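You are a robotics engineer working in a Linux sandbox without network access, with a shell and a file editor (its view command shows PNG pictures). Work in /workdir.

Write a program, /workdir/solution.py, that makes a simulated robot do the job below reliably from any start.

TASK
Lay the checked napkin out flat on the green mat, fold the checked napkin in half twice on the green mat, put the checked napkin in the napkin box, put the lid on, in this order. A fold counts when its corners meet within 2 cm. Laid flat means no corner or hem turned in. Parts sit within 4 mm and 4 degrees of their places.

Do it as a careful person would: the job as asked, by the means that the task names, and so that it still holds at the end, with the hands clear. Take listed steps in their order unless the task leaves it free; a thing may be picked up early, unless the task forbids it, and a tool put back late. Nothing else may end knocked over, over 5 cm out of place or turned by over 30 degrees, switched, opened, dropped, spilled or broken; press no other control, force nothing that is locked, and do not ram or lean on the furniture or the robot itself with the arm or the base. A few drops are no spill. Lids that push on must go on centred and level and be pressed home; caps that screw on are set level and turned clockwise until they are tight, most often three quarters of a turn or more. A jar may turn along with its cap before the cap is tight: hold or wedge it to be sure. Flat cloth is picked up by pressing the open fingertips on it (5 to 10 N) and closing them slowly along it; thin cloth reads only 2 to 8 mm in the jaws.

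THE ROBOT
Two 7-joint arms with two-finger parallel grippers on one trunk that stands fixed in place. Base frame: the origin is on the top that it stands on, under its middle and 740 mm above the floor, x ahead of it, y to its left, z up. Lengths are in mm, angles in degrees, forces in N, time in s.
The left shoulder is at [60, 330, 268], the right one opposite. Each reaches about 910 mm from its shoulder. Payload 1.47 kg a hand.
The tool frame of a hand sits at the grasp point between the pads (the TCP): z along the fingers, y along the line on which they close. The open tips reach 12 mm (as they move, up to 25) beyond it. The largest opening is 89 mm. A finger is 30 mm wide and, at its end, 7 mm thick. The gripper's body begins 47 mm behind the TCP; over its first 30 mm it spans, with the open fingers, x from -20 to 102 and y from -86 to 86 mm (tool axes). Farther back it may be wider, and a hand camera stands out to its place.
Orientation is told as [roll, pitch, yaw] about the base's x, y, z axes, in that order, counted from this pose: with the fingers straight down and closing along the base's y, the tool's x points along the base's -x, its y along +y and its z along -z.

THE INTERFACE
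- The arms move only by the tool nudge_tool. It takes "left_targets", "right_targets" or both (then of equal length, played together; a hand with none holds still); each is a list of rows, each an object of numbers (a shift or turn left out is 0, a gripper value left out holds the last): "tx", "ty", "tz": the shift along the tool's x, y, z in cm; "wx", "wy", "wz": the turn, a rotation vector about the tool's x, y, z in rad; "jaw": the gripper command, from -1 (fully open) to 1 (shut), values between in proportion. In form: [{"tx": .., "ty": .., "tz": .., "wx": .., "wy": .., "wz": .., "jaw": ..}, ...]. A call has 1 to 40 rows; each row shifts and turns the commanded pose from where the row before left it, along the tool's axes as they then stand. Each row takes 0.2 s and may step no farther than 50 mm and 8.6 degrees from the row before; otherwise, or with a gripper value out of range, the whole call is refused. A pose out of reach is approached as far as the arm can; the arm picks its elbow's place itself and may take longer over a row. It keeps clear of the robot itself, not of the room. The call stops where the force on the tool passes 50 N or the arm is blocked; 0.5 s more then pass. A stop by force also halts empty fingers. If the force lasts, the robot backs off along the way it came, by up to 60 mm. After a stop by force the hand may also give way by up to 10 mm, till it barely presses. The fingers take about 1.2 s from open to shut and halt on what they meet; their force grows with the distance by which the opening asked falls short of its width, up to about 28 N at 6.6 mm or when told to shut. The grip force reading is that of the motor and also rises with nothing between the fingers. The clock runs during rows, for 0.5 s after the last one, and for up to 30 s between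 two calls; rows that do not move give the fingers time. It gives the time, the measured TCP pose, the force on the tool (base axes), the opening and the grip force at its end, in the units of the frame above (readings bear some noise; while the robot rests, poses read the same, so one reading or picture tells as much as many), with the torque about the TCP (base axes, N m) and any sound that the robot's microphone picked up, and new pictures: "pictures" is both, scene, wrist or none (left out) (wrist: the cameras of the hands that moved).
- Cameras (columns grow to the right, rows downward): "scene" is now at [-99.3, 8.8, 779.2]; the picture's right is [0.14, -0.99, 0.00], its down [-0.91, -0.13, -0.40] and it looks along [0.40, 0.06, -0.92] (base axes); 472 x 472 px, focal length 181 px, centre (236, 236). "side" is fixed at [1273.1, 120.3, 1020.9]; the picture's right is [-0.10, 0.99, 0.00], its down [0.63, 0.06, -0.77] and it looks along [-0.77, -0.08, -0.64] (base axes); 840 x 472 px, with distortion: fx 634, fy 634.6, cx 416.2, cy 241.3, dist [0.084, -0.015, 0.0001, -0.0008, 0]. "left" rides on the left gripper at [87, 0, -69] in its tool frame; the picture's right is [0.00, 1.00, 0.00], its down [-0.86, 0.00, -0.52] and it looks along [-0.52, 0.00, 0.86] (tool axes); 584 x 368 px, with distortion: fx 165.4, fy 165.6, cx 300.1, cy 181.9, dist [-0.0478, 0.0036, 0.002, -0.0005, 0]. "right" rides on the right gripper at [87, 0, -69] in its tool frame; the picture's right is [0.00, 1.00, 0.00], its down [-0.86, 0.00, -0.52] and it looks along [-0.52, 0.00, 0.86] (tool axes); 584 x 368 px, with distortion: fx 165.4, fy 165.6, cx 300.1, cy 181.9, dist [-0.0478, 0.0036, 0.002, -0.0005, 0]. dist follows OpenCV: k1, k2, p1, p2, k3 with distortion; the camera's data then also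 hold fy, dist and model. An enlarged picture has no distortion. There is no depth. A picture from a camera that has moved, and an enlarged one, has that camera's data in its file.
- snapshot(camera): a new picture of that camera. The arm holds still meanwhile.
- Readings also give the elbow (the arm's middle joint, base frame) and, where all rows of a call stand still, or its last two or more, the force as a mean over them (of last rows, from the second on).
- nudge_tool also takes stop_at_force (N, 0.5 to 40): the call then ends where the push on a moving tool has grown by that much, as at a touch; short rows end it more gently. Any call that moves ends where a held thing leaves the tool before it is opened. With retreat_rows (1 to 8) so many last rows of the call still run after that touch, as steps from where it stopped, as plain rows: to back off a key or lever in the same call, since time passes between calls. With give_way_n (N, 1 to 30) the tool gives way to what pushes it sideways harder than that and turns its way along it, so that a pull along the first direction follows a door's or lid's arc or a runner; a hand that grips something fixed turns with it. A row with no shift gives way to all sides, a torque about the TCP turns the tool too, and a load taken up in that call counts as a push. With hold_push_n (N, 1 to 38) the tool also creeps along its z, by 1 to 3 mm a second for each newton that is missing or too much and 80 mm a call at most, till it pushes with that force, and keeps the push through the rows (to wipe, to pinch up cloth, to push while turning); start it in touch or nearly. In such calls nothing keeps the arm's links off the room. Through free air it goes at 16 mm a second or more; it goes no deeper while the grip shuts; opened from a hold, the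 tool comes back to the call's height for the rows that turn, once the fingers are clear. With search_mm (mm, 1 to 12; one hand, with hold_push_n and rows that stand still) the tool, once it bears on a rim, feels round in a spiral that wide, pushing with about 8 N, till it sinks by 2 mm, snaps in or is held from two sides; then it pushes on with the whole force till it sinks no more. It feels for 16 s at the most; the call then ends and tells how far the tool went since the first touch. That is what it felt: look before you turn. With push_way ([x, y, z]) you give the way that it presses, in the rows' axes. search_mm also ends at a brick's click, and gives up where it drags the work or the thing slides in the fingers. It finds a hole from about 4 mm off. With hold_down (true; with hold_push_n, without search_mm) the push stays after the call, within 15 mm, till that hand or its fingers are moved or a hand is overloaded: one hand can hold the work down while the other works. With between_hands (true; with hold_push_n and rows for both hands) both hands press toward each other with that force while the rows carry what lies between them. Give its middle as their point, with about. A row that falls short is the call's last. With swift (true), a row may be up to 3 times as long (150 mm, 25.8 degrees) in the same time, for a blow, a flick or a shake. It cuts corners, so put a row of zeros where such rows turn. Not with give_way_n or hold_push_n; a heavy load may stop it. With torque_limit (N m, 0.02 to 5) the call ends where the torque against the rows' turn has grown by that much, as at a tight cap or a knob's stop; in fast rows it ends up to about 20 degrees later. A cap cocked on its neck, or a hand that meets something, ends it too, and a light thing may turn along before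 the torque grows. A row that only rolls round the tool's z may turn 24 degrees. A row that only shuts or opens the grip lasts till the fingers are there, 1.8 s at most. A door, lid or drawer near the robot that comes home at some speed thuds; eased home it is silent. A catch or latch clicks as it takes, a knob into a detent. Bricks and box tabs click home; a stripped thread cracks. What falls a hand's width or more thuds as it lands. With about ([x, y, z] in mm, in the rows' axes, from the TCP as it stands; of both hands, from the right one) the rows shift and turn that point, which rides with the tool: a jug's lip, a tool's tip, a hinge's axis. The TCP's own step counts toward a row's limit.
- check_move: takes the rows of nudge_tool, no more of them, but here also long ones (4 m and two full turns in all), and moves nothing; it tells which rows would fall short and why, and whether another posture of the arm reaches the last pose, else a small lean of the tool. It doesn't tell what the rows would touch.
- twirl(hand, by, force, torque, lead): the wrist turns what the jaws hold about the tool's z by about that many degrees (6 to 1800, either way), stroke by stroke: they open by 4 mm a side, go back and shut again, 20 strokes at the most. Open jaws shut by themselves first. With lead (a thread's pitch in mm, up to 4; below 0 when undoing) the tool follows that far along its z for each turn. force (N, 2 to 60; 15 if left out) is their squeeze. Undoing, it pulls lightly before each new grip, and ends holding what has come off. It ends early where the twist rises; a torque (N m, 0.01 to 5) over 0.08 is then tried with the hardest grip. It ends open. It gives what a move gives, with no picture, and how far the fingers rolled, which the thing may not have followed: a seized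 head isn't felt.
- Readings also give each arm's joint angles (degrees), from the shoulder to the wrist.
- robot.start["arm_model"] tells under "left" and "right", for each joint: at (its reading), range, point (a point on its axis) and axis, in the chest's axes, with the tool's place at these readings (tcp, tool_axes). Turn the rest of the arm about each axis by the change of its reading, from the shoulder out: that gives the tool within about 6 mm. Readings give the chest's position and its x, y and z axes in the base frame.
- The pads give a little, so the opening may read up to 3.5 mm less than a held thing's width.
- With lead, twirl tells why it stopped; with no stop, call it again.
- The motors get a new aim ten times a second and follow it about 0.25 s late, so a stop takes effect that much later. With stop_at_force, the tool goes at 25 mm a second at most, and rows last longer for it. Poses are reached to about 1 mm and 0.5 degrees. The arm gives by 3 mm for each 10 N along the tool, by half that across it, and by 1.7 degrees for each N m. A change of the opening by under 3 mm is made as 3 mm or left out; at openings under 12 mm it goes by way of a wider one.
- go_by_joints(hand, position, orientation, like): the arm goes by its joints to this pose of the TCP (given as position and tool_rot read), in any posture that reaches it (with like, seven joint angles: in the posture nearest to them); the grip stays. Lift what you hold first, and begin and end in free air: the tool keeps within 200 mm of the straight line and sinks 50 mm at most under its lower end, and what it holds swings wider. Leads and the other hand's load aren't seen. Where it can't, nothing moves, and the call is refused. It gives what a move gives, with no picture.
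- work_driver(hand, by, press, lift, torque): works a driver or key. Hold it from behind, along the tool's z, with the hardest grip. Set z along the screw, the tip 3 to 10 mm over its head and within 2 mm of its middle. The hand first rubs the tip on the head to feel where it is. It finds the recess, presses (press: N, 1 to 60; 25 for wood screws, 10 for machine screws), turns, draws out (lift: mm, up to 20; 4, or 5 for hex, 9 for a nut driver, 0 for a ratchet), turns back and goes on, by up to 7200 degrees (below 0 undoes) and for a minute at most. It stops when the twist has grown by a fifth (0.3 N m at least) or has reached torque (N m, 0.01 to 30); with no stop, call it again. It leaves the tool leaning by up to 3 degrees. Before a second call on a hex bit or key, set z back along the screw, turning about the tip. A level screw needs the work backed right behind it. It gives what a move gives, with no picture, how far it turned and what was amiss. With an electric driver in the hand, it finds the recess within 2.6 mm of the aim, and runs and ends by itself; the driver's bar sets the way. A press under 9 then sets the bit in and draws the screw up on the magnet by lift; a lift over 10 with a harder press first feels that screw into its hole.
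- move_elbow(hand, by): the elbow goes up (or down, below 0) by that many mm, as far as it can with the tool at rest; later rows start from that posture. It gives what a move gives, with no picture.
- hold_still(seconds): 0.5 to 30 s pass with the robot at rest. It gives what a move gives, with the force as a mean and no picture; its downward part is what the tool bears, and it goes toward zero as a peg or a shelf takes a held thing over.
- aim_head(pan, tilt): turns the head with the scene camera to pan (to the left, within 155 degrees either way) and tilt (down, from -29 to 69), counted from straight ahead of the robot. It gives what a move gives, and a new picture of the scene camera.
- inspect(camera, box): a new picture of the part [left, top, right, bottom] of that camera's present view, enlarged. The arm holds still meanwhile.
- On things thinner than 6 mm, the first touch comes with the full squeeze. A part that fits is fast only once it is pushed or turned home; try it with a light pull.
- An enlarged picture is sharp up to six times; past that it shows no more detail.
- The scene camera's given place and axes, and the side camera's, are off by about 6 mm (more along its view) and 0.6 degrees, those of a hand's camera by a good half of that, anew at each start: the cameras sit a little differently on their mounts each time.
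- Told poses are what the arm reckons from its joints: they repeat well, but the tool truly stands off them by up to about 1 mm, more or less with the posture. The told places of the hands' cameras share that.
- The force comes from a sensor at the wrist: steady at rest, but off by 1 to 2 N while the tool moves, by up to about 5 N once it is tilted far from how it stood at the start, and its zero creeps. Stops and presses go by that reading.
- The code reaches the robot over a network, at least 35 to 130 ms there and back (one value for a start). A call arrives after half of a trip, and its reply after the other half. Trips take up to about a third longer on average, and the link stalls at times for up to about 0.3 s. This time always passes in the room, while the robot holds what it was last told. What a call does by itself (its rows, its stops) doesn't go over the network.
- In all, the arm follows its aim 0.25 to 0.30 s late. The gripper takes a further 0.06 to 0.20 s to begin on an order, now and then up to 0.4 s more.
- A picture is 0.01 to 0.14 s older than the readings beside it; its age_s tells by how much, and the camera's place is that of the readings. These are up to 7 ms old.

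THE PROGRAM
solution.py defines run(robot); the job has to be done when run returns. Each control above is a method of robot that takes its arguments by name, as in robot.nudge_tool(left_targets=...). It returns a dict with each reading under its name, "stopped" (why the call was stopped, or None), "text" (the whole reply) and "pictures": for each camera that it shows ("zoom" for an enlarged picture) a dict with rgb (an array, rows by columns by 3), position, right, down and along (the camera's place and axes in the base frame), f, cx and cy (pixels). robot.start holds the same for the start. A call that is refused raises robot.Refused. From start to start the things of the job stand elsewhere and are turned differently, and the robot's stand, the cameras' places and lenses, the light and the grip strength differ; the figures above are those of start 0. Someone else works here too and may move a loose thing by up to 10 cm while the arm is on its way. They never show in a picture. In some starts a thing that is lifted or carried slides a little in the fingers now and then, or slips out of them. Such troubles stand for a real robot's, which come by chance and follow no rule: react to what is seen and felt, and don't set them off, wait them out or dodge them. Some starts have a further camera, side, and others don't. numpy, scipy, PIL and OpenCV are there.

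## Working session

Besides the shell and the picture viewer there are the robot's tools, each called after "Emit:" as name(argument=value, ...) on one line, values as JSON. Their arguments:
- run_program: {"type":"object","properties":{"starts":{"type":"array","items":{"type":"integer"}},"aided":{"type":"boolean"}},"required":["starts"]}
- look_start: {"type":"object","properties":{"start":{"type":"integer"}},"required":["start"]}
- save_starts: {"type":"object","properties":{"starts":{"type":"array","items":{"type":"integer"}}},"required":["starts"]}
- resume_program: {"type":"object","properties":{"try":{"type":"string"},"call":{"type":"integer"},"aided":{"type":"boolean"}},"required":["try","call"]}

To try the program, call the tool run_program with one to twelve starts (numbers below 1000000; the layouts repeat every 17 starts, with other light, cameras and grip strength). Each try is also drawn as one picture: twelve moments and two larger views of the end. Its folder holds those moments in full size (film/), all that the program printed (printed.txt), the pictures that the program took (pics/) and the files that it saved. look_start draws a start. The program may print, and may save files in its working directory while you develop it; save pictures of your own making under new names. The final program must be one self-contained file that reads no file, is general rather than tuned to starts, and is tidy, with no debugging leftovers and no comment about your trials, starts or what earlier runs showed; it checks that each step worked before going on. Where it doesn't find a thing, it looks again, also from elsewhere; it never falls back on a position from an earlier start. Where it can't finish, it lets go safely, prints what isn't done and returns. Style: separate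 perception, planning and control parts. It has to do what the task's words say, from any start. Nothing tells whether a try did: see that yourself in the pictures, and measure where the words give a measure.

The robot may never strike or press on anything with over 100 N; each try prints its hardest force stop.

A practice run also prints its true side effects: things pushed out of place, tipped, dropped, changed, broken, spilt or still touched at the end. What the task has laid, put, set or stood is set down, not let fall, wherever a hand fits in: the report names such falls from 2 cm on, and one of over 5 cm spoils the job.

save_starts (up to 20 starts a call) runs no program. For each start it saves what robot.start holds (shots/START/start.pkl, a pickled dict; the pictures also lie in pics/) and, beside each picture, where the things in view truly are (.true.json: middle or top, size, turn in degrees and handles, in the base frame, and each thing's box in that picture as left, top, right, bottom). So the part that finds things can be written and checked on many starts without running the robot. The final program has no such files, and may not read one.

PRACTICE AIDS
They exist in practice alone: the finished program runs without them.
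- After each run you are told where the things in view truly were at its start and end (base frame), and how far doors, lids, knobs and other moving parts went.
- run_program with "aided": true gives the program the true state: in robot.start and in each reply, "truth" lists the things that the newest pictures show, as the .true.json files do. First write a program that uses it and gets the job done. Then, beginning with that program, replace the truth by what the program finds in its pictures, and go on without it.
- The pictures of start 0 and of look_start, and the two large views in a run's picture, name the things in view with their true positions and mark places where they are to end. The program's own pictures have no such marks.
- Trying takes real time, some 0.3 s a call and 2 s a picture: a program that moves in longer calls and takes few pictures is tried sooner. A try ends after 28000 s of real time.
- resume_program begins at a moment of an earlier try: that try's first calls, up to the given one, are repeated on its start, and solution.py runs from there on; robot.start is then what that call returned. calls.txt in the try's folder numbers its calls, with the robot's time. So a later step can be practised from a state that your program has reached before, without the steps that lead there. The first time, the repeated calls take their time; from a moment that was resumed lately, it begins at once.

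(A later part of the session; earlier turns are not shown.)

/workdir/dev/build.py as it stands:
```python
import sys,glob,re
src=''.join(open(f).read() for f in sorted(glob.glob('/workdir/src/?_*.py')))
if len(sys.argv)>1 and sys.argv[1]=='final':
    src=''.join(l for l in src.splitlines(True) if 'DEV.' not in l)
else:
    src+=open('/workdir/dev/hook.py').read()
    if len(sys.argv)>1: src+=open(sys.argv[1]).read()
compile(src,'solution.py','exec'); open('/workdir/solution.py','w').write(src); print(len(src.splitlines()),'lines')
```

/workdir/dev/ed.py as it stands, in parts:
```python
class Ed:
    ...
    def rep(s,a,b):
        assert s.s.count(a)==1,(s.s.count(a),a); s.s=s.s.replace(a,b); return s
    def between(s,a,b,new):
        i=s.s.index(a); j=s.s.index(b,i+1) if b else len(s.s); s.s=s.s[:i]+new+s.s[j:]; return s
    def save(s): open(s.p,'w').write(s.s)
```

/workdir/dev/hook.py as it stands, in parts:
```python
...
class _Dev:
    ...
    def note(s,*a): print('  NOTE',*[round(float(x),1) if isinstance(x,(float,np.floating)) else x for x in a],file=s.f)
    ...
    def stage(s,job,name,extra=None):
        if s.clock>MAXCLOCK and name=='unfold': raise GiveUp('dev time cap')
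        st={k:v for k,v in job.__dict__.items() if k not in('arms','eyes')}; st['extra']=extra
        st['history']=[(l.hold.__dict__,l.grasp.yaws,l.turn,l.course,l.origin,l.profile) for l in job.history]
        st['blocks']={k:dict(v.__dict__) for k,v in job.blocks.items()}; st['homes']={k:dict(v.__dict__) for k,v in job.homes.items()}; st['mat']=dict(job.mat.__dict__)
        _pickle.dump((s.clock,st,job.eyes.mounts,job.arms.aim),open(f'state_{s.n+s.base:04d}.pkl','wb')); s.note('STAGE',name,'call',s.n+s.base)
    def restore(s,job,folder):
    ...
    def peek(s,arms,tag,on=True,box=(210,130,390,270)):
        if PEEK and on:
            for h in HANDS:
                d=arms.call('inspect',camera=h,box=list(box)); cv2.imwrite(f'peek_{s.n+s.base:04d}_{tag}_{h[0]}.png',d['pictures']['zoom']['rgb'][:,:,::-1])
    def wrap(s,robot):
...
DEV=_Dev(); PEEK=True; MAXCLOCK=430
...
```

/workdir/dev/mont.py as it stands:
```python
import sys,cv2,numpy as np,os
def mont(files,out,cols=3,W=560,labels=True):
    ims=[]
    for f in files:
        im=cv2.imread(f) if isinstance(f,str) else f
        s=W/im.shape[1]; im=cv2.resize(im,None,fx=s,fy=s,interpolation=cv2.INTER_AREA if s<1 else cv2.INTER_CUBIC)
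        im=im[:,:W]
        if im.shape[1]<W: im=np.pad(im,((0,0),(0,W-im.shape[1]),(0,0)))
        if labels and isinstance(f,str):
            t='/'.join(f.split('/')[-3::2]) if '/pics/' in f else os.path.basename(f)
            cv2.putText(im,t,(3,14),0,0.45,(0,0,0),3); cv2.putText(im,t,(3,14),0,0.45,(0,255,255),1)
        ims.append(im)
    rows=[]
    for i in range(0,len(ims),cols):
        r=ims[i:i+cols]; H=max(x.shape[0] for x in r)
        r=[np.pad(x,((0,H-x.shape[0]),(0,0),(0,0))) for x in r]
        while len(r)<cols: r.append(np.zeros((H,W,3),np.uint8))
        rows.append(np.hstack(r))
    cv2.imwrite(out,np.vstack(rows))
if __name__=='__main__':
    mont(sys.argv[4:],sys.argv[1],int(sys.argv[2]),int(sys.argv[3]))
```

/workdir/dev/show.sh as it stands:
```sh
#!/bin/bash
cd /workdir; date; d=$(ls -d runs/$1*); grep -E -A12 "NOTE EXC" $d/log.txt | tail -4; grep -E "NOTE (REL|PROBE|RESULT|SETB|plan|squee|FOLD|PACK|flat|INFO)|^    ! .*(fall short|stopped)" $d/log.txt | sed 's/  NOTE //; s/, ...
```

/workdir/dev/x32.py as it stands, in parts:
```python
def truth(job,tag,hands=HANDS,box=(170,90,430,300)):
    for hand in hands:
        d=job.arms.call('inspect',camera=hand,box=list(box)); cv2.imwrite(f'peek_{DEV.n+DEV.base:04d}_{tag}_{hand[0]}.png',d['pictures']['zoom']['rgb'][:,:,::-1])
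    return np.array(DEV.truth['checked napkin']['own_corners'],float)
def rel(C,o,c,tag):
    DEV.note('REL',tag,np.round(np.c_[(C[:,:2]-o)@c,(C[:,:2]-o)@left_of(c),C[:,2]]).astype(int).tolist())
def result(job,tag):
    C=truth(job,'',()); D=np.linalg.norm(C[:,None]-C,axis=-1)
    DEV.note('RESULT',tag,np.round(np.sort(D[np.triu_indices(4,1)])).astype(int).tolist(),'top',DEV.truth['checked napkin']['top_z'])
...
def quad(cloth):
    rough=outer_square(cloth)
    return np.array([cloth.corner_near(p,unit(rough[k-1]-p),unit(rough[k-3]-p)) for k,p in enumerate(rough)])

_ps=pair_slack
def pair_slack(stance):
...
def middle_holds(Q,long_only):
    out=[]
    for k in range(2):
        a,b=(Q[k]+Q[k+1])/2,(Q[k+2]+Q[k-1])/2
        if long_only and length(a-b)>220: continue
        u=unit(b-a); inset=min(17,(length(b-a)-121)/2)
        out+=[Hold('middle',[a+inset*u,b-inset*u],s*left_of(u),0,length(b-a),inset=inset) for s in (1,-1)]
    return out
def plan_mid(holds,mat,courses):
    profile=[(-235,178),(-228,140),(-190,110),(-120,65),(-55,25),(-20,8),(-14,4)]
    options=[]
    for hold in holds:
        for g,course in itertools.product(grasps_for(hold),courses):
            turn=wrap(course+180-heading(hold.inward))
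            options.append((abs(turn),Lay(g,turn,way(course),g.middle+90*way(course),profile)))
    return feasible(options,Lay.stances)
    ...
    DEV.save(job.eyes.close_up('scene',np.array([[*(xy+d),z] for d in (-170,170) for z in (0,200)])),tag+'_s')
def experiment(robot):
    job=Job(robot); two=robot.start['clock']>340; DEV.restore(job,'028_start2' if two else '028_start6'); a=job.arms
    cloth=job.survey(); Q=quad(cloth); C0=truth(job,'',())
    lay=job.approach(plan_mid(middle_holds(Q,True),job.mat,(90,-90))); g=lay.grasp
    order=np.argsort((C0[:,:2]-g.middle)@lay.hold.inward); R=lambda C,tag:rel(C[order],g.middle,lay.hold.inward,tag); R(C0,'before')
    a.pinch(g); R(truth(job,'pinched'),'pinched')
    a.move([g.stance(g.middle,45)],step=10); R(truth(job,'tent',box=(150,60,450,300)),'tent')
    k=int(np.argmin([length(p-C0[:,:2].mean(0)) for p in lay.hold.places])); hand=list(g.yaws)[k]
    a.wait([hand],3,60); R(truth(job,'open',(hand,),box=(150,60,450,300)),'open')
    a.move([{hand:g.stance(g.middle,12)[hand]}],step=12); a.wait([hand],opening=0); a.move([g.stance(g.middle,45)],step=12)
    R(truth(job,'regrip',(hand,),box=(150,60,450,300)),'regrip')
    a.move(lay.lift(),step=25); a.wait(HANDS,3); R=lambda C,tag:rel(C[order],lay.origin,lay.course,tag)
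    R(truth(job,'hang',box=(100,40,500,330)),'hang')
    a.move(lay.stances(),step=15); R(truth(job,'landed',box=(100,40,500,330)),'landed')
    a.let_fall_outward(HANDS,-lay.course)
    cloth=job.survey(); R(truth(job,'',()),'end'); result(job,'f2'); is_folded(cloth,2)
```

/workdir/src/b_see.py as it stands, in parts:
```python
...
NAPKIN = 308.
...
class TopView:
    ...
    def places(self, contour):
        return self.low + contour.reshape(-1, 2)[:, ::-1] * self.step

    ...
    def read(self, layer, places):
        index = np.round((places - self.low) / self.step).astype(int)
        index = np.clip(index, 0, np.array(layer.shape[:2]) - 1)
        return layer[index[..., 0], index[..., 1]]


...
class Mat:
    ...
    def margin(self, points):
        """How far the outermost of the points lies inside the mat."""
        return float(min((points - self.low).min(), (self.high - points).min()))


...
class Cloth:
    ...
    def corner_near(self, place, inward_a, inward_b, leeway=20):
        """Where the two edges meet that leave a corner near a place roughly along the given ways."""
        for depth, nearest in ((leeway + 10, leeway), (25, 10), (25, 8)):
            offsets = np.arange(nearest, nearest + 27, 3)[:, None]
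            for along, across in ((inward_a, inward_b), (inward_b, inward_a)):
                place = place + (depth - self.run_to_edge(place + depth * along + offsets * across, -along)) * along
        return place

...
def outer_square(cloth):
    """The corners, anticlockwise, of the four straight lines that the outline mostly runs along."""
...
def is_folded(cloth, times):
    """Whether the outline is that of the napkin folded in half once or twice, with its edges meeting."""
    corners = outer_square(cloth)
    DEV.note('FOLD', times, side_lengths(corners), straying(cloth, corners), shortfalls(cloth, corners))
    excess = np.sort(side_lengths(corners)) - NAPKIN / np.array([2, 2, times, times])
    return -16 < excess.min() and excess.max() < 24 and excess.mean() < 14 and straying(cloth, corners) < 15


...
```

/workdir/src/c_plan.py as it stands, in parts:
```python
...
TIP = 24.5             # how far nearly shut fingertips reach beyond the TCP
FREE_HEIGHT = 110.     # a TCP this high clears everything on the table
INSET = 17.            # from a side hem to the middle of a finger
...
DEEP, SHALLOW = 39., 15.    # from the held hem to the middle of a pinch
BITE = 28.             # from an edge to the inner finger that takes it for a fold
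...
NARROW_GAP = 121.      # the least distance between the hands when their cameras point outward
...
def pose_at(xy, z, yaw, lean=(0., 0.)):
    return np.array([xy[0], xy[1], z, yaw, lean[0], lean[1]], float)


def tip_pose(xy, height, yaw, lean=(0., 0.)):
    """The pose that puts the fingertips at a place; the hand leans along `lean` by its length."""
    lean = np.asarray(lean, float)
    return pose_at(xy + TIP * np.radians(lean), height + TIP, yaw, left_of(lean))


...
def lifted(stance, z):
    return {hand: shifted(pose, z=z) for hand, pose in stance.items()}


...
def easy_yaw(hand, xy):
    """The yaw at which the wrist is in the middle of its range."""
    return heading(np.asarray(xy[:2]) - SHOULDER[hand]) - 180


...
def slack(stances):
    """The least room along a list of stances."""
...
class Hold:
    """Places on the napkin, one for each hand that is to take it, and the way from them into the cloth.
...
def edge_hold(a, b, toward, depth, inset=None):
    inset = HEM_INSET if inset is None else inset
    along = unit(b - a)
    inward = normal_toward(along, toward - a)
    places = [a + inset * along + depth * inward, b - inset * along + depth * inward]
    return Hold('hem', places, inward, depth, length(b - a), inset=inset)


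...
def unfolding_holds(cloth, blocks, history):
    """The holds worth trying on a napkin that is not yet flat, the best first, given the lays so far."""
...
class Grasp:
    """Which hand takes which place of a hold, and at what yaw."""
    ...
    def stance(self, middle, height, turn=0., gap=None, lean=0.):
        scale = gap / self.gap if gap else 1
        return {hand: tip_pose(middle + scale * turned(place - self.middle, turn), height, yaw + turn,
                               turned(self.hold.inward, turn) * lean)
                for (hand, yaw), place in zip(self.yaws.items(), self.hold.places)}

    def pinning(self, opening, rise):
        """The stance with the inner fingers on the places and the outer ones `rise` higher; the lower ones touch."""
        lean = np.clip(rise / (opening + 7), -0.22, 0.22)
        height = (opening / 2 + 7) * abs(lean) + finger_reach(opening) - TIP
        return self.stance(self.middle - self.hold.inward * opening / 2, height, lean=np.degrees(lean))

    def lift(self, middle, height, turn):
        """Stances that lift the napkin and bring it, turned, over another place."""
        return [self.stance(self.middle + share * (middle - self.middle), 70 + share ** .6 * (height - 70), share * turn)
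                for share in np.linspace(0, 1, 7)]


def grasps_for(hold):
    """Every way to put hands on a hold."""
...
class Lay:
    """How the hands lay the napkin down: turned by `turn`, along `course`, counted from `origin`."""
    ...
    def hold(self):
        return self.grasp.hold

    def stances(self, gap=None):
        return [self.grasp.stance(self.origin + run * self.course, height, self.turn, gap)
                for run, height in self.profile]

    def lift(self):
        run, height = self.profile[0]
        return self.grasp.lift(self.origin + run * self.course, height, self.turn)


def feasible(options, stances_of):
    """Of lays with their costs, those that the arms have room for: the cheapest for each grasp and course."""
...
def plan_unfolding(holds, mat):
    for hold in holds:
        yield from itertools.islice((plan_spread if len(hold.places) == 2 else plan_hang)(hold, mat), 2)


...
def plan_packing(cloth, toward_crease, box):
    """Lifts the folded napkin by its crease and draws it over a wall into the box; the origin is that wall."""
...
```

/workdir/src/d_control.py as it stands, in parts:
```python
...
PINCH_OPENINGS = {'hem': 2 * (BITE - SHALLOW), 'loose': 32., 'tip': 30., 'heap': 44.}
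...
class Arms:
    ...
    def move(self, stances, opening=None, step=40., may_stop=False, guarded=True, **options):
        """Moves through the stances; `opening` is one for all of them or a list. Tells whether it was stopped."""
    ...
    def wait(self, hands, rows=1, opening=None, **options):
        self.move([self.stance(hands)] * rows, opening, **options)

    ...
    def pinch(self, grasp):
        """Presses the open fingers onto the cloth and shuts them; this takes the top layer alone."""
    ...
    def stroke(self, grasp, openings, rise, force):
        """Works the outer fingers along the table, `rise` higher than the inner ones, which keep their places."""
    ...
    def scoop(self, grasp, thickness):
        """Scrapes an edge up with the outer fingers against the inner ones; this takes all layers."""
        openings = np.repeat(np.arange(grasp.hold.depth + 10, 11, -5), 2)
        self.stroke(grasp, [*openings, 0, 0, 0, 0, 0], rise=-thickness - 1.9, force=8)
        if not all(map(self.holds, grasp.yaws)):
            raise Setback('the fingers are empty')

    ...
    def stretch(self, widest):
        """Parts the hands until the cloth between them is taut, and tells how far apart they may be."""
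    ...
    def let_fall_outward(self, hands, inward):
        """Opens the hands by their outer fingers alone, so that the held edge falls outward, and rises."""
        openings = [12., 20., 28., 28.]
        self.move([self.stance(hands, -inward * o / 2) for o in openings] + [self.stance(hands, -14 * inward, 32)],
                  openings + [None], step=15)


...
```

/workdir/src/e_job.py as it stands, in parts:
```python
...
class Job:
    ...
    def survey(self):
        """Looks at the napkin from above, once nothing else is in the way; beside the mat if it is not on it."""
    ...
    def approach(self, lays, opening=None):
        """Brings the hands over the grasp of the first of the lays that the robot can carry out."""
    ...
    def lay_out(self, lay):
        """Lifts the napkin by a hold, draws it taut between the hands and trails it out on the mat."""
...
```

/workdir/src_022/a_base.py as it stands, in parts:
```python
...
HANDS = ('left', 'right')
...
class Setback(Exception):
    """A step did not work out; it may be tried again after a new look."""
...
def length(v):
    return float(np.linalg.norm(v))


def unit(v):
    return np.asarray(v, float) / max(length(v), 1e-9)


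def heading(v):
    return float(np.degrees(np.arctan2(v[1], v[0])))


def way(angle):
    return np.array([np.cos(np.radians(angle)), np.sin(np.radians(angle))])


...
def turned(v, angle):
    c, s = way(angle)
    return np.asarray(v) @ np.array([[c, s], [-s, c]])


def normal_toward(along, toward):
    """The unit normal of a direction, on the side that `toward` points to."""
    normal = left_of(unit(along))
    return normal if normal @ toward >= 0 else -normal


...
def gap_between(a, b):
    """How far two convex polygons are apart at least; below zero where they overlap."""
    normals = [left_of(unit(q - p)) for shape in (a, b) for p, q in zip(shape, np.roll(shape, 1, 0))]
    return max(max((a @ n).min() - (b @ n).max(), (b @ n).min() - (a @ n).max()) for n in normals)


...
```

View /workdir/v/m.png

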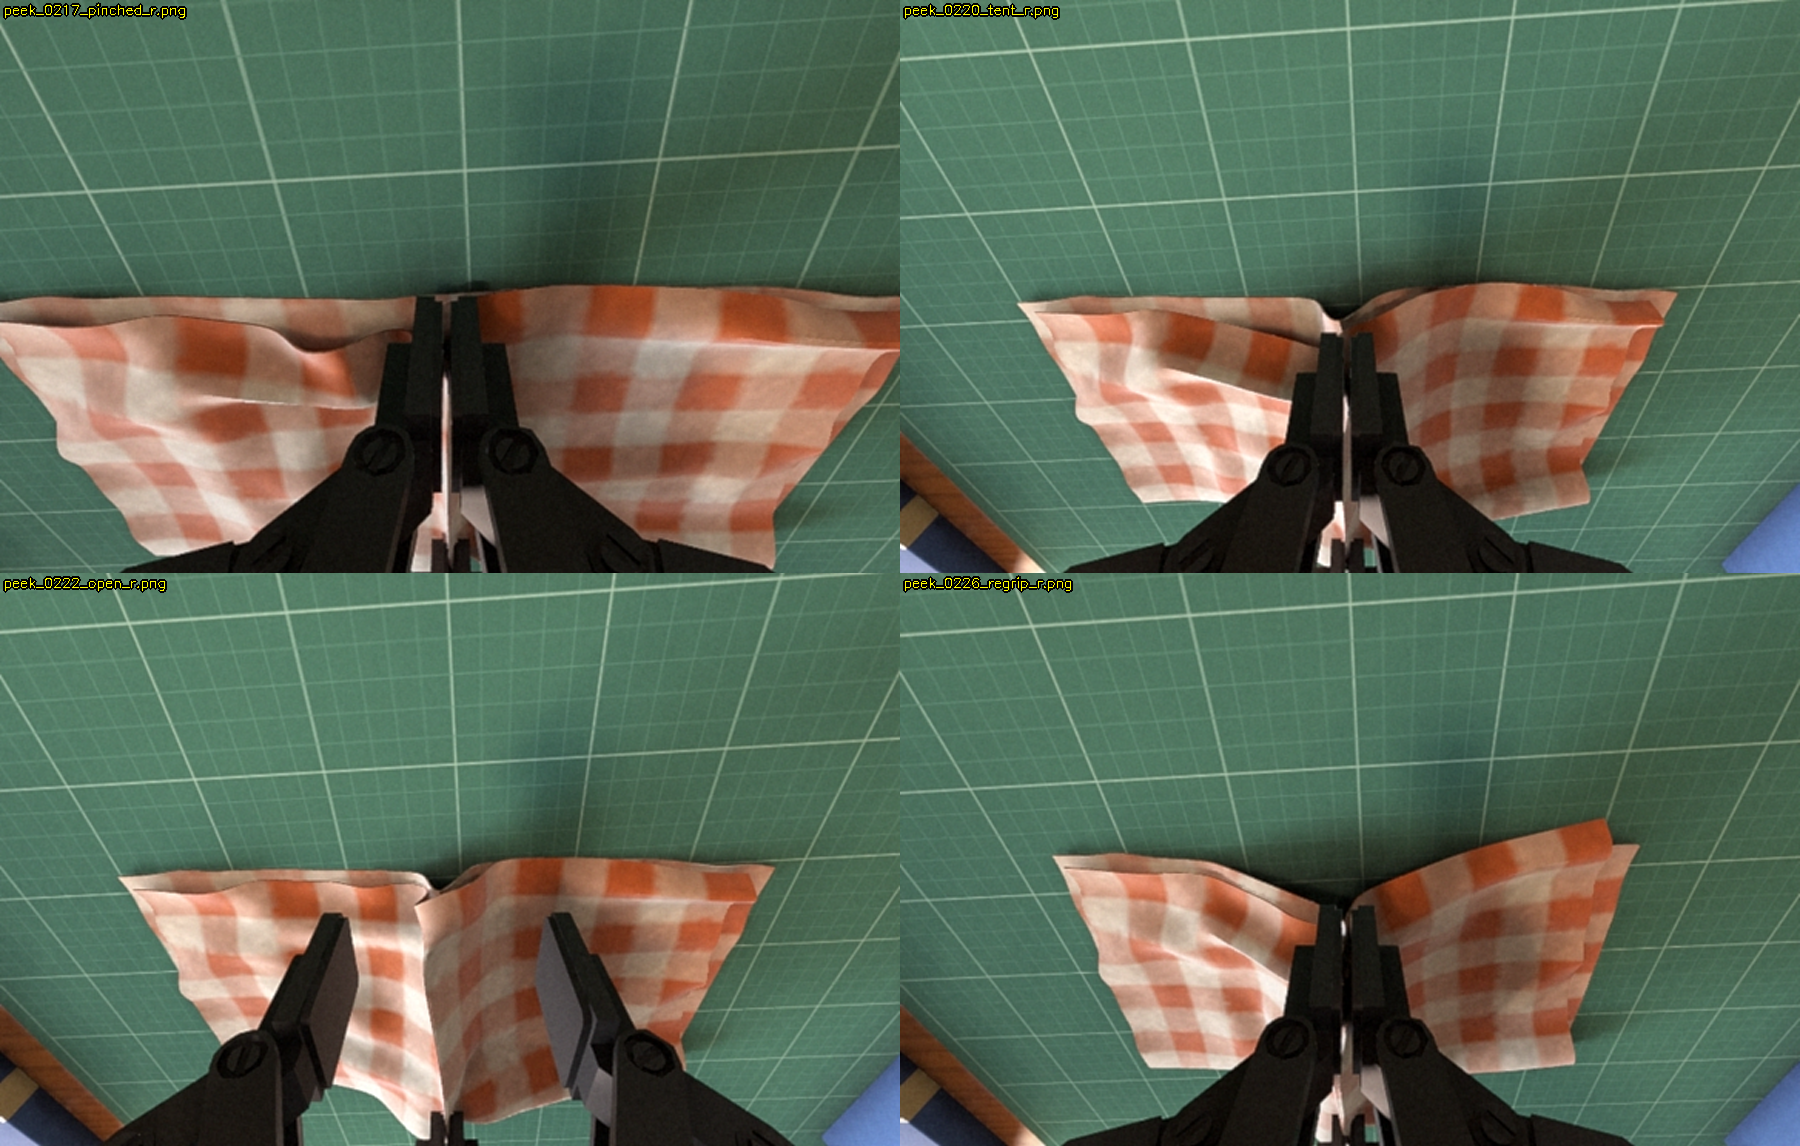

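```bash
cd /workdir; cat >> dev/xlib.py <<'EOF'

def variant():
    L=open('/workdir/dev/variants.txt').read().split(); open('/workdir/dev/variants.txt','w').write(' '.join(L[1:])); DEV.note('INFO variant',L[0]); return L[0]
EOF
python3 - <<'EOF'
s=open('/workdir/dev/x32.py').read()
i=s.index('_ps=pair_slack'); j=s.index('def experiment')
open('/workdir/dev/xmid.py','w').write(s[i:j])
open('/workdir/dev/x34_.py','w').write('''
def experiment(robot):
    V=variant()
    job=Job(robot); two=robot.start['clock']>340; DEV.restore(job,'028_start2' if two else '028_start6'); a=job.arms
    cloth=job.survey(); Q=quad(cloth); C0=truth(job,'',())
    lay=job.approach(plan_mid(middle_holds(Q,True),job.mat,(90,-90))); g=lay.grasp
    order=np.argsort((C0[:,:2]-g.middle)@lay.hold.inward); R=lambda C,tag:rel(C[order],g.middle,lay.hold.inward,tag); R(C0,'before')
    k=int(np.argmin([length(p-C0[:,:2].mean(0)) for p in lay.hold.places])); P=list(g.yaws)[k]; M=list(g.yaws)[1-k]
    B=(150,60,450,300)
    if V=='Mfirst':
        a.pinch(Grasp(replace(g.hold,places=[g.hold.places[1-k]]),{M:g.yaws[M]}))
        a.move([{M:g.stance(g.middle,50)[M]}],step=10); R(truth(job,'tent',(P,),box=B),'tent')
        a.move([{P:g.stance(g.middle,40)[P]},{P:g.stance(g.middle,5)[P]}],44,step=20); R(truth(job,'open',(P,),box=B),'open'); a.wait([P],opening=0)
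        a.move([g.stance(g.middle,50)],step=12); R(truth(job,'regrip',(P,),box=B),'regrip')
    else:
        a.pinch(g)
        a.move([g.stance(g.middle,85)],step=15); R(truth(job,'tent',(P,),box=B),'tent')
        if V=='high':
            a.wait([P],2,22); R(truth(job,'open',(P,),box=B),'open')
            a.move([{P:g.stance(g.middle,58)[P]}],step=12); a.wait([P],opening=0); a.move([g.stance(g.middle,85)],step=12)
            R(truth(job,'regrip',(P,),box=B),'regrip')
    a.move(lay.lift()[1:],step=25); a.wait(HANDS,3); R=lambda C,tag:rel(C[order],lay.origin,lay.course,tag)
    R(truth(job,'hang',(P,),box=(100,40,500,330)),'hang')
    a.move(lay.stances(),step=15); R(truth(job,'landed',(P,),box=(100,40,500,330)),'landed')
    a.let_fall_outward(HANDS,-lay.course)
    cloth=job.survey(); R(truth(job,'',()),'end'); result(job,'f2'); is_folded(cloth,2)
''')
EOF
cat dev/xlib.py dev/xmid.py dev/x34_.py > dev/x34.py; python3 dev/build.py dev/x34.py; echo "none high Mfirst" > dev/variants.txt
```

```text
1967 lines
```

Emit:
resume_program(try="028_start2", call=206, aided=true)

```text
start 2: the program ran to its end; ended at 406 s after 23 calls; force stops 0; side effects: tee tub was pushed out of place; picture: runs/034_start2/film.png
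truly, at the start (base frame, mm): checked napkin middle [410.0, 13.0, 20.0], its own corners [[490.0, -5.0, 9.0], [449.0, 87.0, 1.0], [453.0, 63.0, 6.0], [338.0, -107.0, 23.0]], 23% lying open; green mat top [365.0, 50.0, 0.0], turned 90.0 degrees; napkin box top [456.0, 231.0, 4.0], turned 88.0 degrees; napkin box middle [456.0, 231.0, 20.0], turned 88.0 degrees; bow lid middle [358.0, -209.0, 22.0], turned 138.0 degrees
truly, at the end (base frame, mm): checked napkin middle [391.0, -11.0, 10.0], its own corners [[291.0, -71.0, 9.0], [294.0, -65.0, 7.0], [367.0, -119.0, 1.0], [427.0, -34.0, 1.0]], 31% lying open; green mat top [365.0, 50.0, 0.0], turned 90.0 degrees; napkin box top [461.0, 385.0, 4.0], turned 90.0 degrees; napkin box middle [461.0, 385.0, 20.0], turned 90.0 degrees; bow lid middle [439.0, -385.0, 22.0], turned -180.0 degrees
```

Emit:
resume_program(try="028_start2", call=206, aided=true)

```text
start 2: the program ran to its end; ended at 408 s after 29 calls; force stops 0; side effects: tee tub was pushed out of place; picture: runs/035_start2/film.png
truly, at the start (base frame, mm): checked napkin middle [410.0, 13.0, 20.0], its own corners [[490.0, -5.0, 9.0], [449.0, 87.0, 1.0], [453.0, 63.0, 6.0], [338.0, -107.0, 23.0]], 23% lying open; green mat top [365.0, 50.0, 0.0], turned 90.0 degrees; napkin box top [456.0, 231.0, 4.0], turned 88.0 degrees; napkin box middle [456.0, 231.0, 20.0], turned 88.0 degrees; bow lid middle [358.0, -209.0, 22.0], turned 138.0 degrees
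truly, at the end (base frame, mm): checked napkin middle [408.0, -9.0, 13.0], its own corners [[377.0, -95.0, 1.0], [316.0, -67.0, 6.0], [357.0, -108.0, 1.0], [421.0, -4.0, 1.0]], 23% lying open; green mat top [365.0, 50.0, 0.0], turned 90.0 degrees; napkin box top [461.0, 385.0, 4.0], turned 90.0 degrees; napkin box middle [461.0, 385.0, 20.0], turned 90.0 degrees; bow lid middle [439.0, -385.0, 22.0], turned -180.0 degrees
```

Emit:
resume_program(try="028_start2", call=206, aided=true)

```text
start 2: the program ran to its end; ended at 397 s after 25 calls; force stops 0; side effects: tee tub was pushed out of place; picture: runs/036_start2/film.png
truly, at the start (base frame, mm): checked napkin middle [410.0, 13.0, 20.0], its own corners [[490.0, -5.0, 9.0], [449.0, 87.0, 1.0], [453.0, 63.0, 6.0], [338.0, -107.0, 23.0]], 23% lying open; green mat top [365.0, 50.0, 0.0], turned 90.0 degrees; napkin box top [456.0, 231.0, 4.0], turned 88.0 degrees; napkin box middle [456.0, 231.0, 20.0], turned 88.0 degrees; bow lid middle [358.0, -209.0, 22.0], turned 138.0 degrees
truly, at the end (base frame, mm): checked napkin middle [372.0, 16.0, 5.0], its own corners [[301.0, -51.0, 1.0], [300.0, -66.0, 6.0], [296.0, -69.0, 2.0], [315.0, -64.0, 1.0]], 25% lying open; green mat top [365.0, 50.0, 0.0], turned 90.0 degrees; napkin box top [461.0, 385.0, 4.0], turned 90.0 degrees; napkin box middle [461.0, 385.0, 20.0], turned 90.0 degrees; bow lid middle [439.0, -385.0, 22.0], turned -180.0 degrees
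```

```bash
cd /workdir; for r in 034 035 036; do dev/show.sh $r; done; python3 dev/mont.py v/m.png 5 380 $(for r in 034 035 036; do ls -tr runs/$r*/peek* runs/$r*/top_02*; done)
```

```text
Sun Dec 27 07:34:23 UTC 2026
INFO variant none
    ! left hand would fall short: row 1,12,13,14,15 (row 1: the arm would meet the other arm; short by 83.0 mm and 0.0 degrees; another posture of the arm reaches the las
plan middle w160 lr t3 c90 -235
REL before [[-155,-73,5],[-151,-63,2],[157,-78,4],[160,-67,7]]
REL tent [[-112,-64,5],[-100,-74,1],[119,-62,2],[106,-60,2]]
REL hang [[-174,-71,3],[-243,60,30],[-222,-2,1],[-246,59,32]]
REL landed [[-124,-69,1],[-160,68,9],[-206,-9,1],[-154,64,7]]
REL end [[-124,-69,1],[-161,67,9],[-209,-9,1],[-155,64,7]]
RESULT f2 [7,90,91,104,137,141] top 38.0
FOLD 2 [213.8 198.8 176.5 162.9] 47.0 [13.7 58.3  7.  14.3]
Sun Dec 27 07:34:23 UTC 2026
INFO variant high
    ! left hand would fall short: row 1,12,13,14,15 (row 1: the arm would meet the other arm; short by 83.0 mm and 0.0 degrees; another posture of the arm reaches the las
plan middle w160 lr t3 c90 -235
REL before [[-155,-73,5],[-151,-63,2],[157,-78,4],[160,-67,7]]
REL tent [[-108,-65,4],[-96,-75,1],[115,-64,1],[110,-61,2]]
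REL open [[-106,-62,5],[-86,-70,1],[115,-63,2],[109,-60,3]]
REL regrip [[-106,-62,5],[-86,-70,1],[115,-63,2],[109,-60,3]]
REL hang [[-160,-73,3],[-214,-31,1],[-228,-6,1],[-243,22,9]]
REL landed [[-94,-63,1],[-184,-19,1],[-198,0,1],[-157,42,6]]
REL end [[-94,-63,1],[-185,-19,1],[-198,1,1],[-157,42,6]]
RESULT f2 [24,58,67,101,122,123] top 34.0
FOLD 2 [121.  169.  187.3 169.1] 19.3 [ 2.6 18.7 17.7 28. ]
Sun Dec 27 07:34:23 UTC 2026
INFO variant Mfirst
plan middle w160 lr t3 c90 -235
REL before [[-154,-73,5],[-151,-63,2],[157,-77,4],[161,-66,7]]
REL tent [[-147,-43,5],[-144,-34,2],[148,-56,4],[150,-45,7]]
REL open [[-147,-43,5],[-144,-34,2],[148,-55,4],[149,-44,7]]
REL regrip [[-119,-62,5],[-116,-54,3],[129,-68,3],[128,-60,8]]
REL hang [[-236,60,35],[-229,64,42],[-259,66,32],[-265,59,42]]
REL landed [[-155,51,1],[-141,64,1],[-158,70,2],[-155,66,6]]
REL end [[-155,43,1],[-142,57,1],[-160,62,2],[-157,58,6]]
RESULT f2 [6,16,16,19,19,20] top 26.0
FOLD 2 [163.9 166.6 157.6 156.3] 6.6 [1.4 2.5 8.7 3.2]
```

View /workdir/v/m.png

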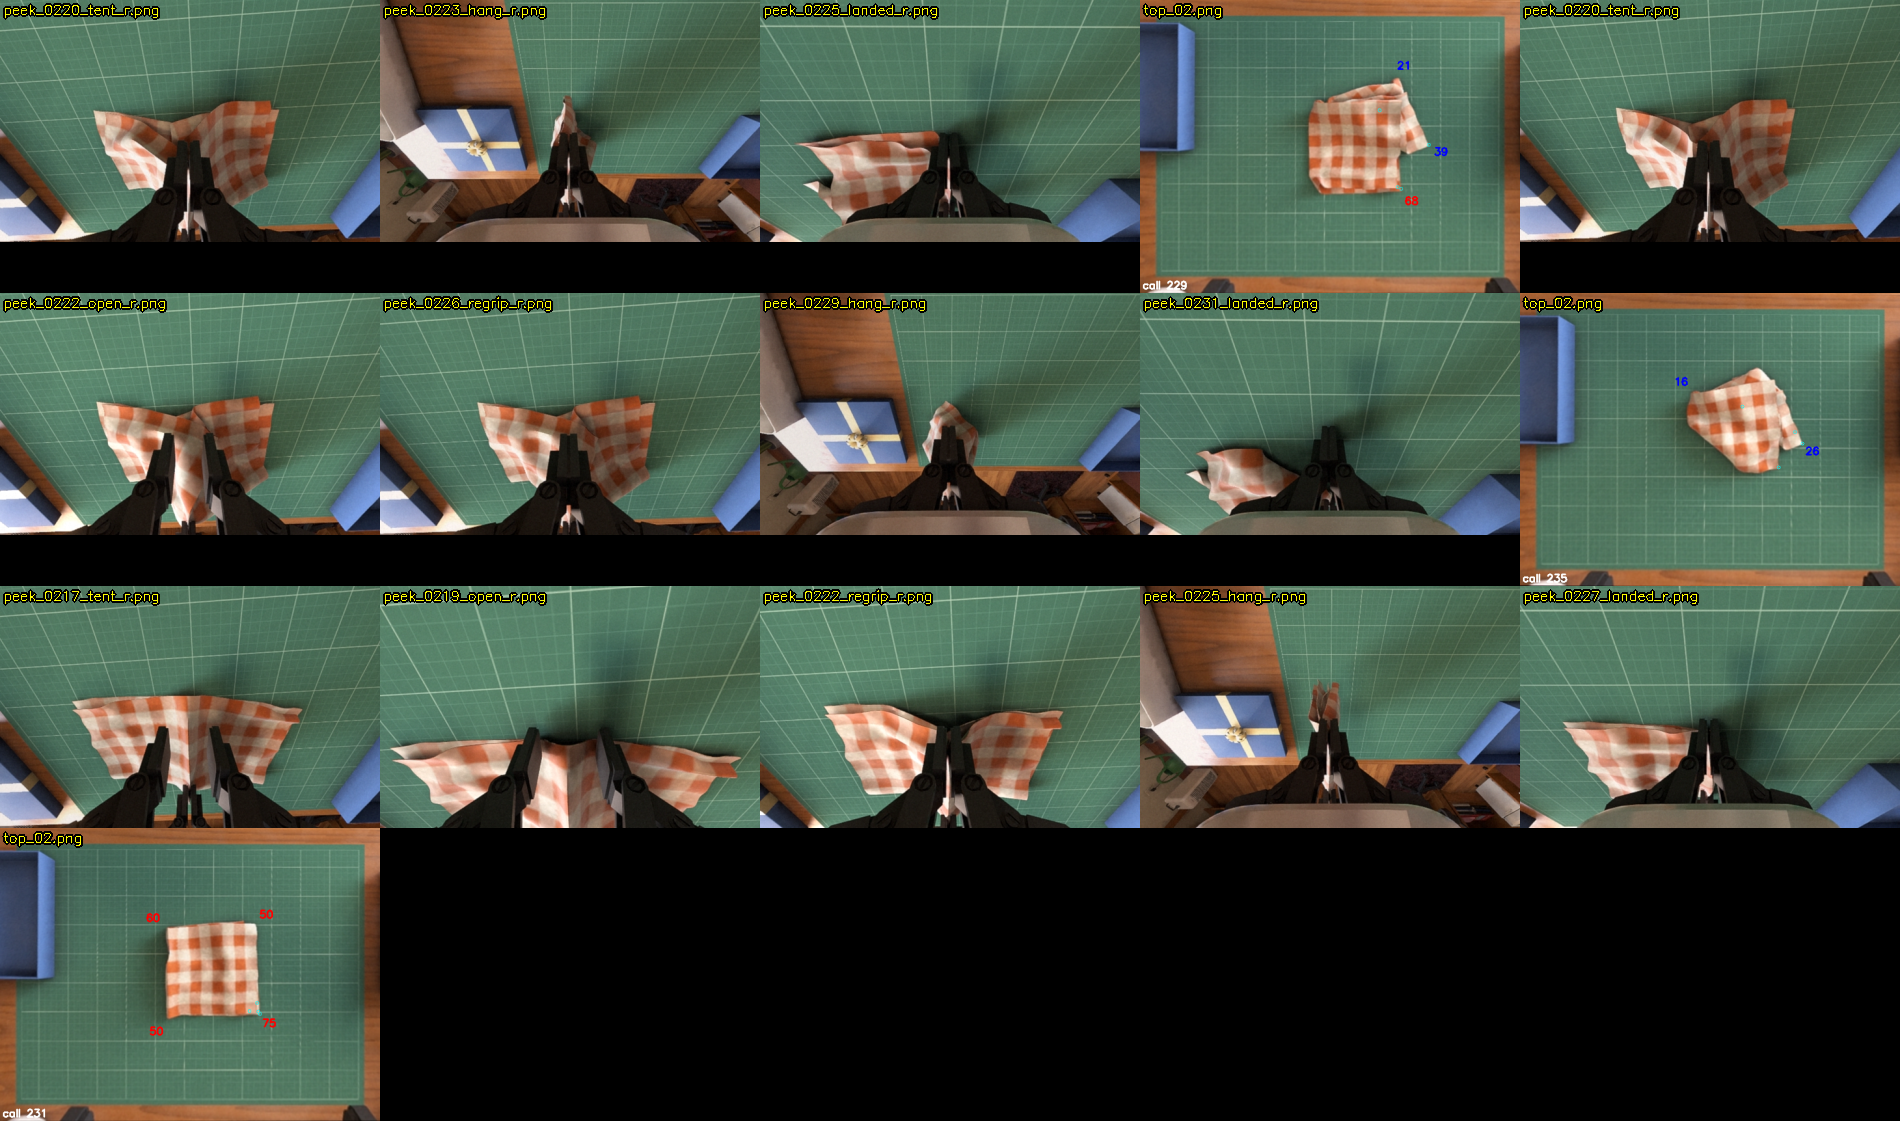

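```bash
cd /workdir; cp -r src src_033; cd dev; cat ed.py; cat > /tmp/e.py <<'EOF'
from ed import Ed
c=Ed('c')
c.rep('''HEM_INSET = 17.
''','')
c.rep('''BITE = 28.             # from an edge to the inner finger that takes it for a fold
PACKING_BITE = 36.     # the same for the thick crease of the folded napkin
''','')
c.between('def sweeping_holds','# ----- moves with the napkin','''def halving_hold(a, b, inward):
    """The hold on both ends of a line along which the napkin is to be folded."""
    along, inset = unit(b - a), min(INSET, (length(b - a) - NARROW_GAP) / 2)
    return Hold('middle', [a + inset * along, b - inset * along], normal_toward(along, inward), 0, length(b - a))


def halving_holds(corners):
    """The holds on the two lines that halve a quadrangle, from the side of its corners k and k + 1."""
    middles = (corners + np.roll(corners, -1, 0)) / 2
    return [halving_hold(middles[k - 1], middles[k - 3], corners.mean(0) - middles[k]) for k in range(4)]


''')
c.between('    def pinning(','    def lift(self, middle','')
c.between('def edge_hold(','def onto_cloth','''def edge_hold(a, b, toward, depth):
    along = unit(b - a)
    inward = normal_toward(along, toward - a)
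    places = [a + INSET * along + depth * inward, b - INSET * along + depth * inward]
    return Hold('hem', places, inward, depth, length(b - a))


def edge_holds(cloth, depth):
    """The holds on the four edges of a napkin that lies square, in the order of `outer_square`."""
    corners = cloth_corners(cloth)
    return [edge_hold(a, b, corners.mean(0), depth) for a, b in zip(corners, np.roll(corners, -1, 0))]


''')
c.rep("    inset: float = INSET                # how far the places lie from the ends of that edge\n","")
c.rep("cloth.centre, DEEP, INSET)","cloth.centre, DEEP)")
c.rep("hold.width - 2 * hold.inset","hold.width - 2 * INSET")
c.between('def plan_fold(','def plan_packing','''def facing(xy):
    """The heading across which two hands stand side by side over a place with their wrists wound alike."""
    return (easy_yaw('left', xy + [0, 60]) + easy_yaw('right', xy - [0, 60])) / 2 + 180


def plan_fold(holds, mat, blocks, courses):
    """Lifts the napkin by a halving line and trails both halves down; the origin is where the crease comes to lie."""
    profile = [(-235, 178), (-228, 140), (-190, 110), (-120, 65), (-55, 25), (-20, 8), (-14, 4)]
    best = np.clip([410., 0.], mat.low + 100, mat.high - 100)
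    options = []
    for rank, hold in enumerate(holds):
        outline = np.array([[1, 1], [1, -1], [-1, -1], [-1, 1]]) * [NAPKIN / 4, hold.width / 2]
        for grasp, shift, course in itertools.product(
                grasps_for(hold), itertools.product((0, -25, 25, -50, -85), (0, -35, 35, -70)), courses):
            middle = best + shift
            course += facing(middle)
            lay = Lay(grasp, wrap(course + 180 - heading(hold.inward)), way(course), middle + NAPKIN / 4 * way(course), profile)
            trail = middle + turned(outline * [1.5, 1] - [NAPKIN / 8, 0], course)
            if (mat.margin(middle + turned(outline, course)) > 15
                    and min(gap_between(trail, block.corners()) for block in blocks.values()) > 15):
                options.append((10 * rank + 0.3 * length(shift) + 0.1 * abs(lay.turn), lay))
    return feasible(options, Lay.stances)


def first_folds(cloth, mat, blocks):
    return plan_fold(halving_holds(cloth_corners(cloth)), mat, blocks, (90, -90))


def second_folds(cloth, toward_crease, mat, blocks):
    """The lays across the first fold; the first place of their holds is the one at its crease."""
    holds = sorted(halving_holds(cloth_corners(cloth)), key=lambda hold: hold.width)[:2]
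    holds = [replace(hold, places=sorted(hold.places, key=lambda place: -place @ toward_crease)) for hold in holds]
    return plan_fold(holds, mat, blocks, (0, 180))


''')
c.rep("crease = min(edge_holds(cloth, PACKING_BITE), key","crease = min(edge_holds(cloth, PACKING_DEPTH), key")
c.rep("NARROW_GAP = 121. ","PACKING_DEPTH = 10.    # from the crease of the folded napkin to the middle of the grip on it\nNARROW_GAP = 121. ")
c.save()
b=Ed('b')
b.rep('''def side_lengths(''','''def cloth_corners(cloth):
    """The corners of a napkin that lies square, in the order of `outer_square`."""
    rough = outer_square(cloth)
    return np.array([cloth.corner_near(p, unit(rough[k - 1] - p), unit(rough[k - 3] - p)) for k, p in enumerate(rough)])


def side_lengths(''')
b.save()
d=Ed('d')
d.rep("{'hem': 2 * (BITE - SHALLOW), 'loose': 32., 'tip': 30., 'heap': 44.}","{'hem': 26., 'loose': 32., 'tip': 30., 'heap': 44., 'middle': 30.}")
d.between('    def stroke(','    def stretch(','''    def straddle(self, stance, opening, height):
        """Shuts the fingers on a ridge from both sides, just above the cloth around it; this takes all layers."""
        self.move([lifted(stance, 40), lifted(stance, height)], opening, step=20)
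        self.wait(stance, opening=0, may_stop=True)
        self.move([self.stance(stance, z=14)], may_stop=True)
        if not all(map(self.holds, stance)):
            raise Setback('the fingers are empty')

''')
d.rep('''    def pinch(self, grasp):
        """Presses the open fingers onto the cloth and shuts them; this takes the top layer alone."""
        stance, opening = grasp.stance(grasp.middle, 0), PINCH_OPENINGS[grasp.hold.kind]
        for height in (18, 7) if grasp.hold.kind == 'heap' else ():''','''    def pinch(self, stance, kind):
        """Presses the open fingers onto the cloth and shuts them; this takes the top layer alone."""
        opening = PINCH_OPENINGS[kind]
        for height in (18, 7) if kind == 'heap' else ():''')
d.save()
e=Ed('e')
e.rep("arms.pinch(lay.grasp)\n        arms.move(lay.lift())","arms.pinch(lay.grasp.start, lay.hold.kind)\n        arms.move(lay.lift())")
e.rep("lay.hold.width - 2 * lay.hold.inset + 14","lay.hold.width - 2 * INSET + 14")
e.rep("start = lay.grasp.stance(lay.grasp.middle, 0)","start = lay.grasp.start")
e.between('    def sweep_edges','    def lay_flat','')
e.between("                swept = flaw < 30","                setbacks = 0\n","""                holds = unfolding_holds(cloth, self.blocks, self.history)
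                self.lay_out(self.approach(plan_unfolding(holds[setbacks % len(holds):], self.mat)))
""")
e.rep("        swept = False\n","")
e.between('    def lower_corners','    # ----- packing','''    def hang_and_lay(self, lay):
        """Lifts the napkin until both halves hang, trails it onto the mat and looks at it."""
        self.arms.move(lay.lift(), step=25)
        self.arms.wait(HANDS, 3)
        DEV.corners(self, lay, 'hang')
        self.arms.move(lay.stances(), step=15)
        DEV.corners(self, lay, 'landed')
        self.arms.let_fall_outward(HANDS, -lay.course)
        return self.survey()

    def fold_once(self, cloth):
        """Gives the folded napkin and the way from its hems to its crease."""
        lay = self.approach(first_folds(cloth, self.mat, self.blocks))
        DEV.corners(self, lay, 'before')
        self.arms.pinch(lay.grasp.start, 'middle')
        DEV.corners(self, lay, 'pinched')
        cloth = self.hang_and_lay(lay)
        DEV.corners(self, lay, 'end')
        DEV.stage(self, 'folded once', lay.course)
        if not is_folded(cloth, 1):
            raise Setback('the first fold is askew')
        return cloth, lay.course

    def fold_again(self, cloth, toward_crease):
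        """A pinch at the crease raises both layers into a ridge, whose far end the other hand then takes."""
        lay = self.approach(second_folds(cloth, toward_crease, self.mat, self.blocks))
        at_crease, at_hems = ({hand: pose} for hand, pose in lay.grasp.start.items())
        DEV.corners(self, lay, 'before')
        self.arms.pinch(at_crease, 'middle')
        self.arms.move([lifted(at_crease, 50)], step=10)
        DEV.corners(self, lay, 'tent')
        self.arms.straddle(at_hems, 44, 5)
        self.arms.move([lifted(lay.grasp.start, 50)], step=12)
        DEV.corners(self, lay, 'pinched')
        cloth = self.hang_and_lay(lay)
        DEV.corners(self, lay, 'end')
        DEV.stage(self, 'folded twice', lay.course)
        if not is_folded(cloth, 2):
            raise Setback('the second fold is askew')
        return cloth, lay.course

''')
e.rep('''        lay = self.approach(plan_packing(cloth, toward_crease, box), PACKING_BITE + 10)
        self.arms.scoop(lay.grasp, thickness=3.2)
''','''        lay = self.approach(plan_packing(cloth, toward_crease, box), 50)
        DEV.corners(self, lay, 'before')
        self.arms.straddle(lay.grasp.start, 50, 4)
        DEV.corners(self, lay, 'pinched')
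''')
e.rep("        DEV.peek(self.arms, 'hanging')\n        self.arms.move(lay.stances(), step=15)\n","        DEV.corners(self, lay, 'hang')\n        self.arms.move(lay.stances(), step=15)\n        DEV.corners(self, lay, 'landed')\n")
e.rep("        DEV.save(view, 'packed')\n","        DEV.save(view, 'packed')\n        DEV.corners(self, lay, 'end')\n")
e.save()
c=Ed('c')
c.rep('''    def stance(self, middle, height, turn=0., gap=None, lean=0.):
        scale = gap / self.gap if gap else 1
        return {hand: tip_pose(middle + scale * turned(place - self.middle, turn), height, yaw + turn,
                               turned(self.hold.inward, turn) * lean)
''','''    @property
    def start(self):
        return self.stance(self.middle, 0)

    def stance(self, middle, height, turn=0., gap=None):
        """The stance with the fingertips at a height and the hold's middle over a place."""
        scale = gap / self.gap if gap else 1
        return {hand: pose_at(middle + scale * turned(place - self.middle, turn), height + TIP, yaw + turn)
''')
c.between('def tip_pose','def finger_reach','')
c.rep("slack([grasp.stance(grasp.middle, 0), grasp.stance(grasp.middle, FREE_HEIGHT)])","slack([grasp.start, lifted(grasp.start, FREE_HEIGHT)])")
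c.save()
EOF
python3 /tmp/e.py 2>&1 || PYTHONPATH=. python3 /tmp/e.py
```

```text
class Ed:
    def __init__(s,name):
        import glob; s.p=glob.glob(f'/workdir/src/{name}_*.py')[0]; s.s=open(s.p).read()
    def rep(s,a,b):
        assert s.s.count(a)==1,(s.s.count(a),a); s.s=s.s.replace(a,b); return s
    def between(s,a,b,new):
        i=s.s.index(a); j=s.s.index(b,i+1) if b else len(s.s); s.s=s.s[:i]+new+s.s[j:]; return s
    def save(s): open(s.p,'w').write(s.s)
Traceback (most recent call last):
  File "/tmp/e.py", line 1, in <module>
    from ed import Ed
ModuleNotFoundError: No module named 'ed'
```

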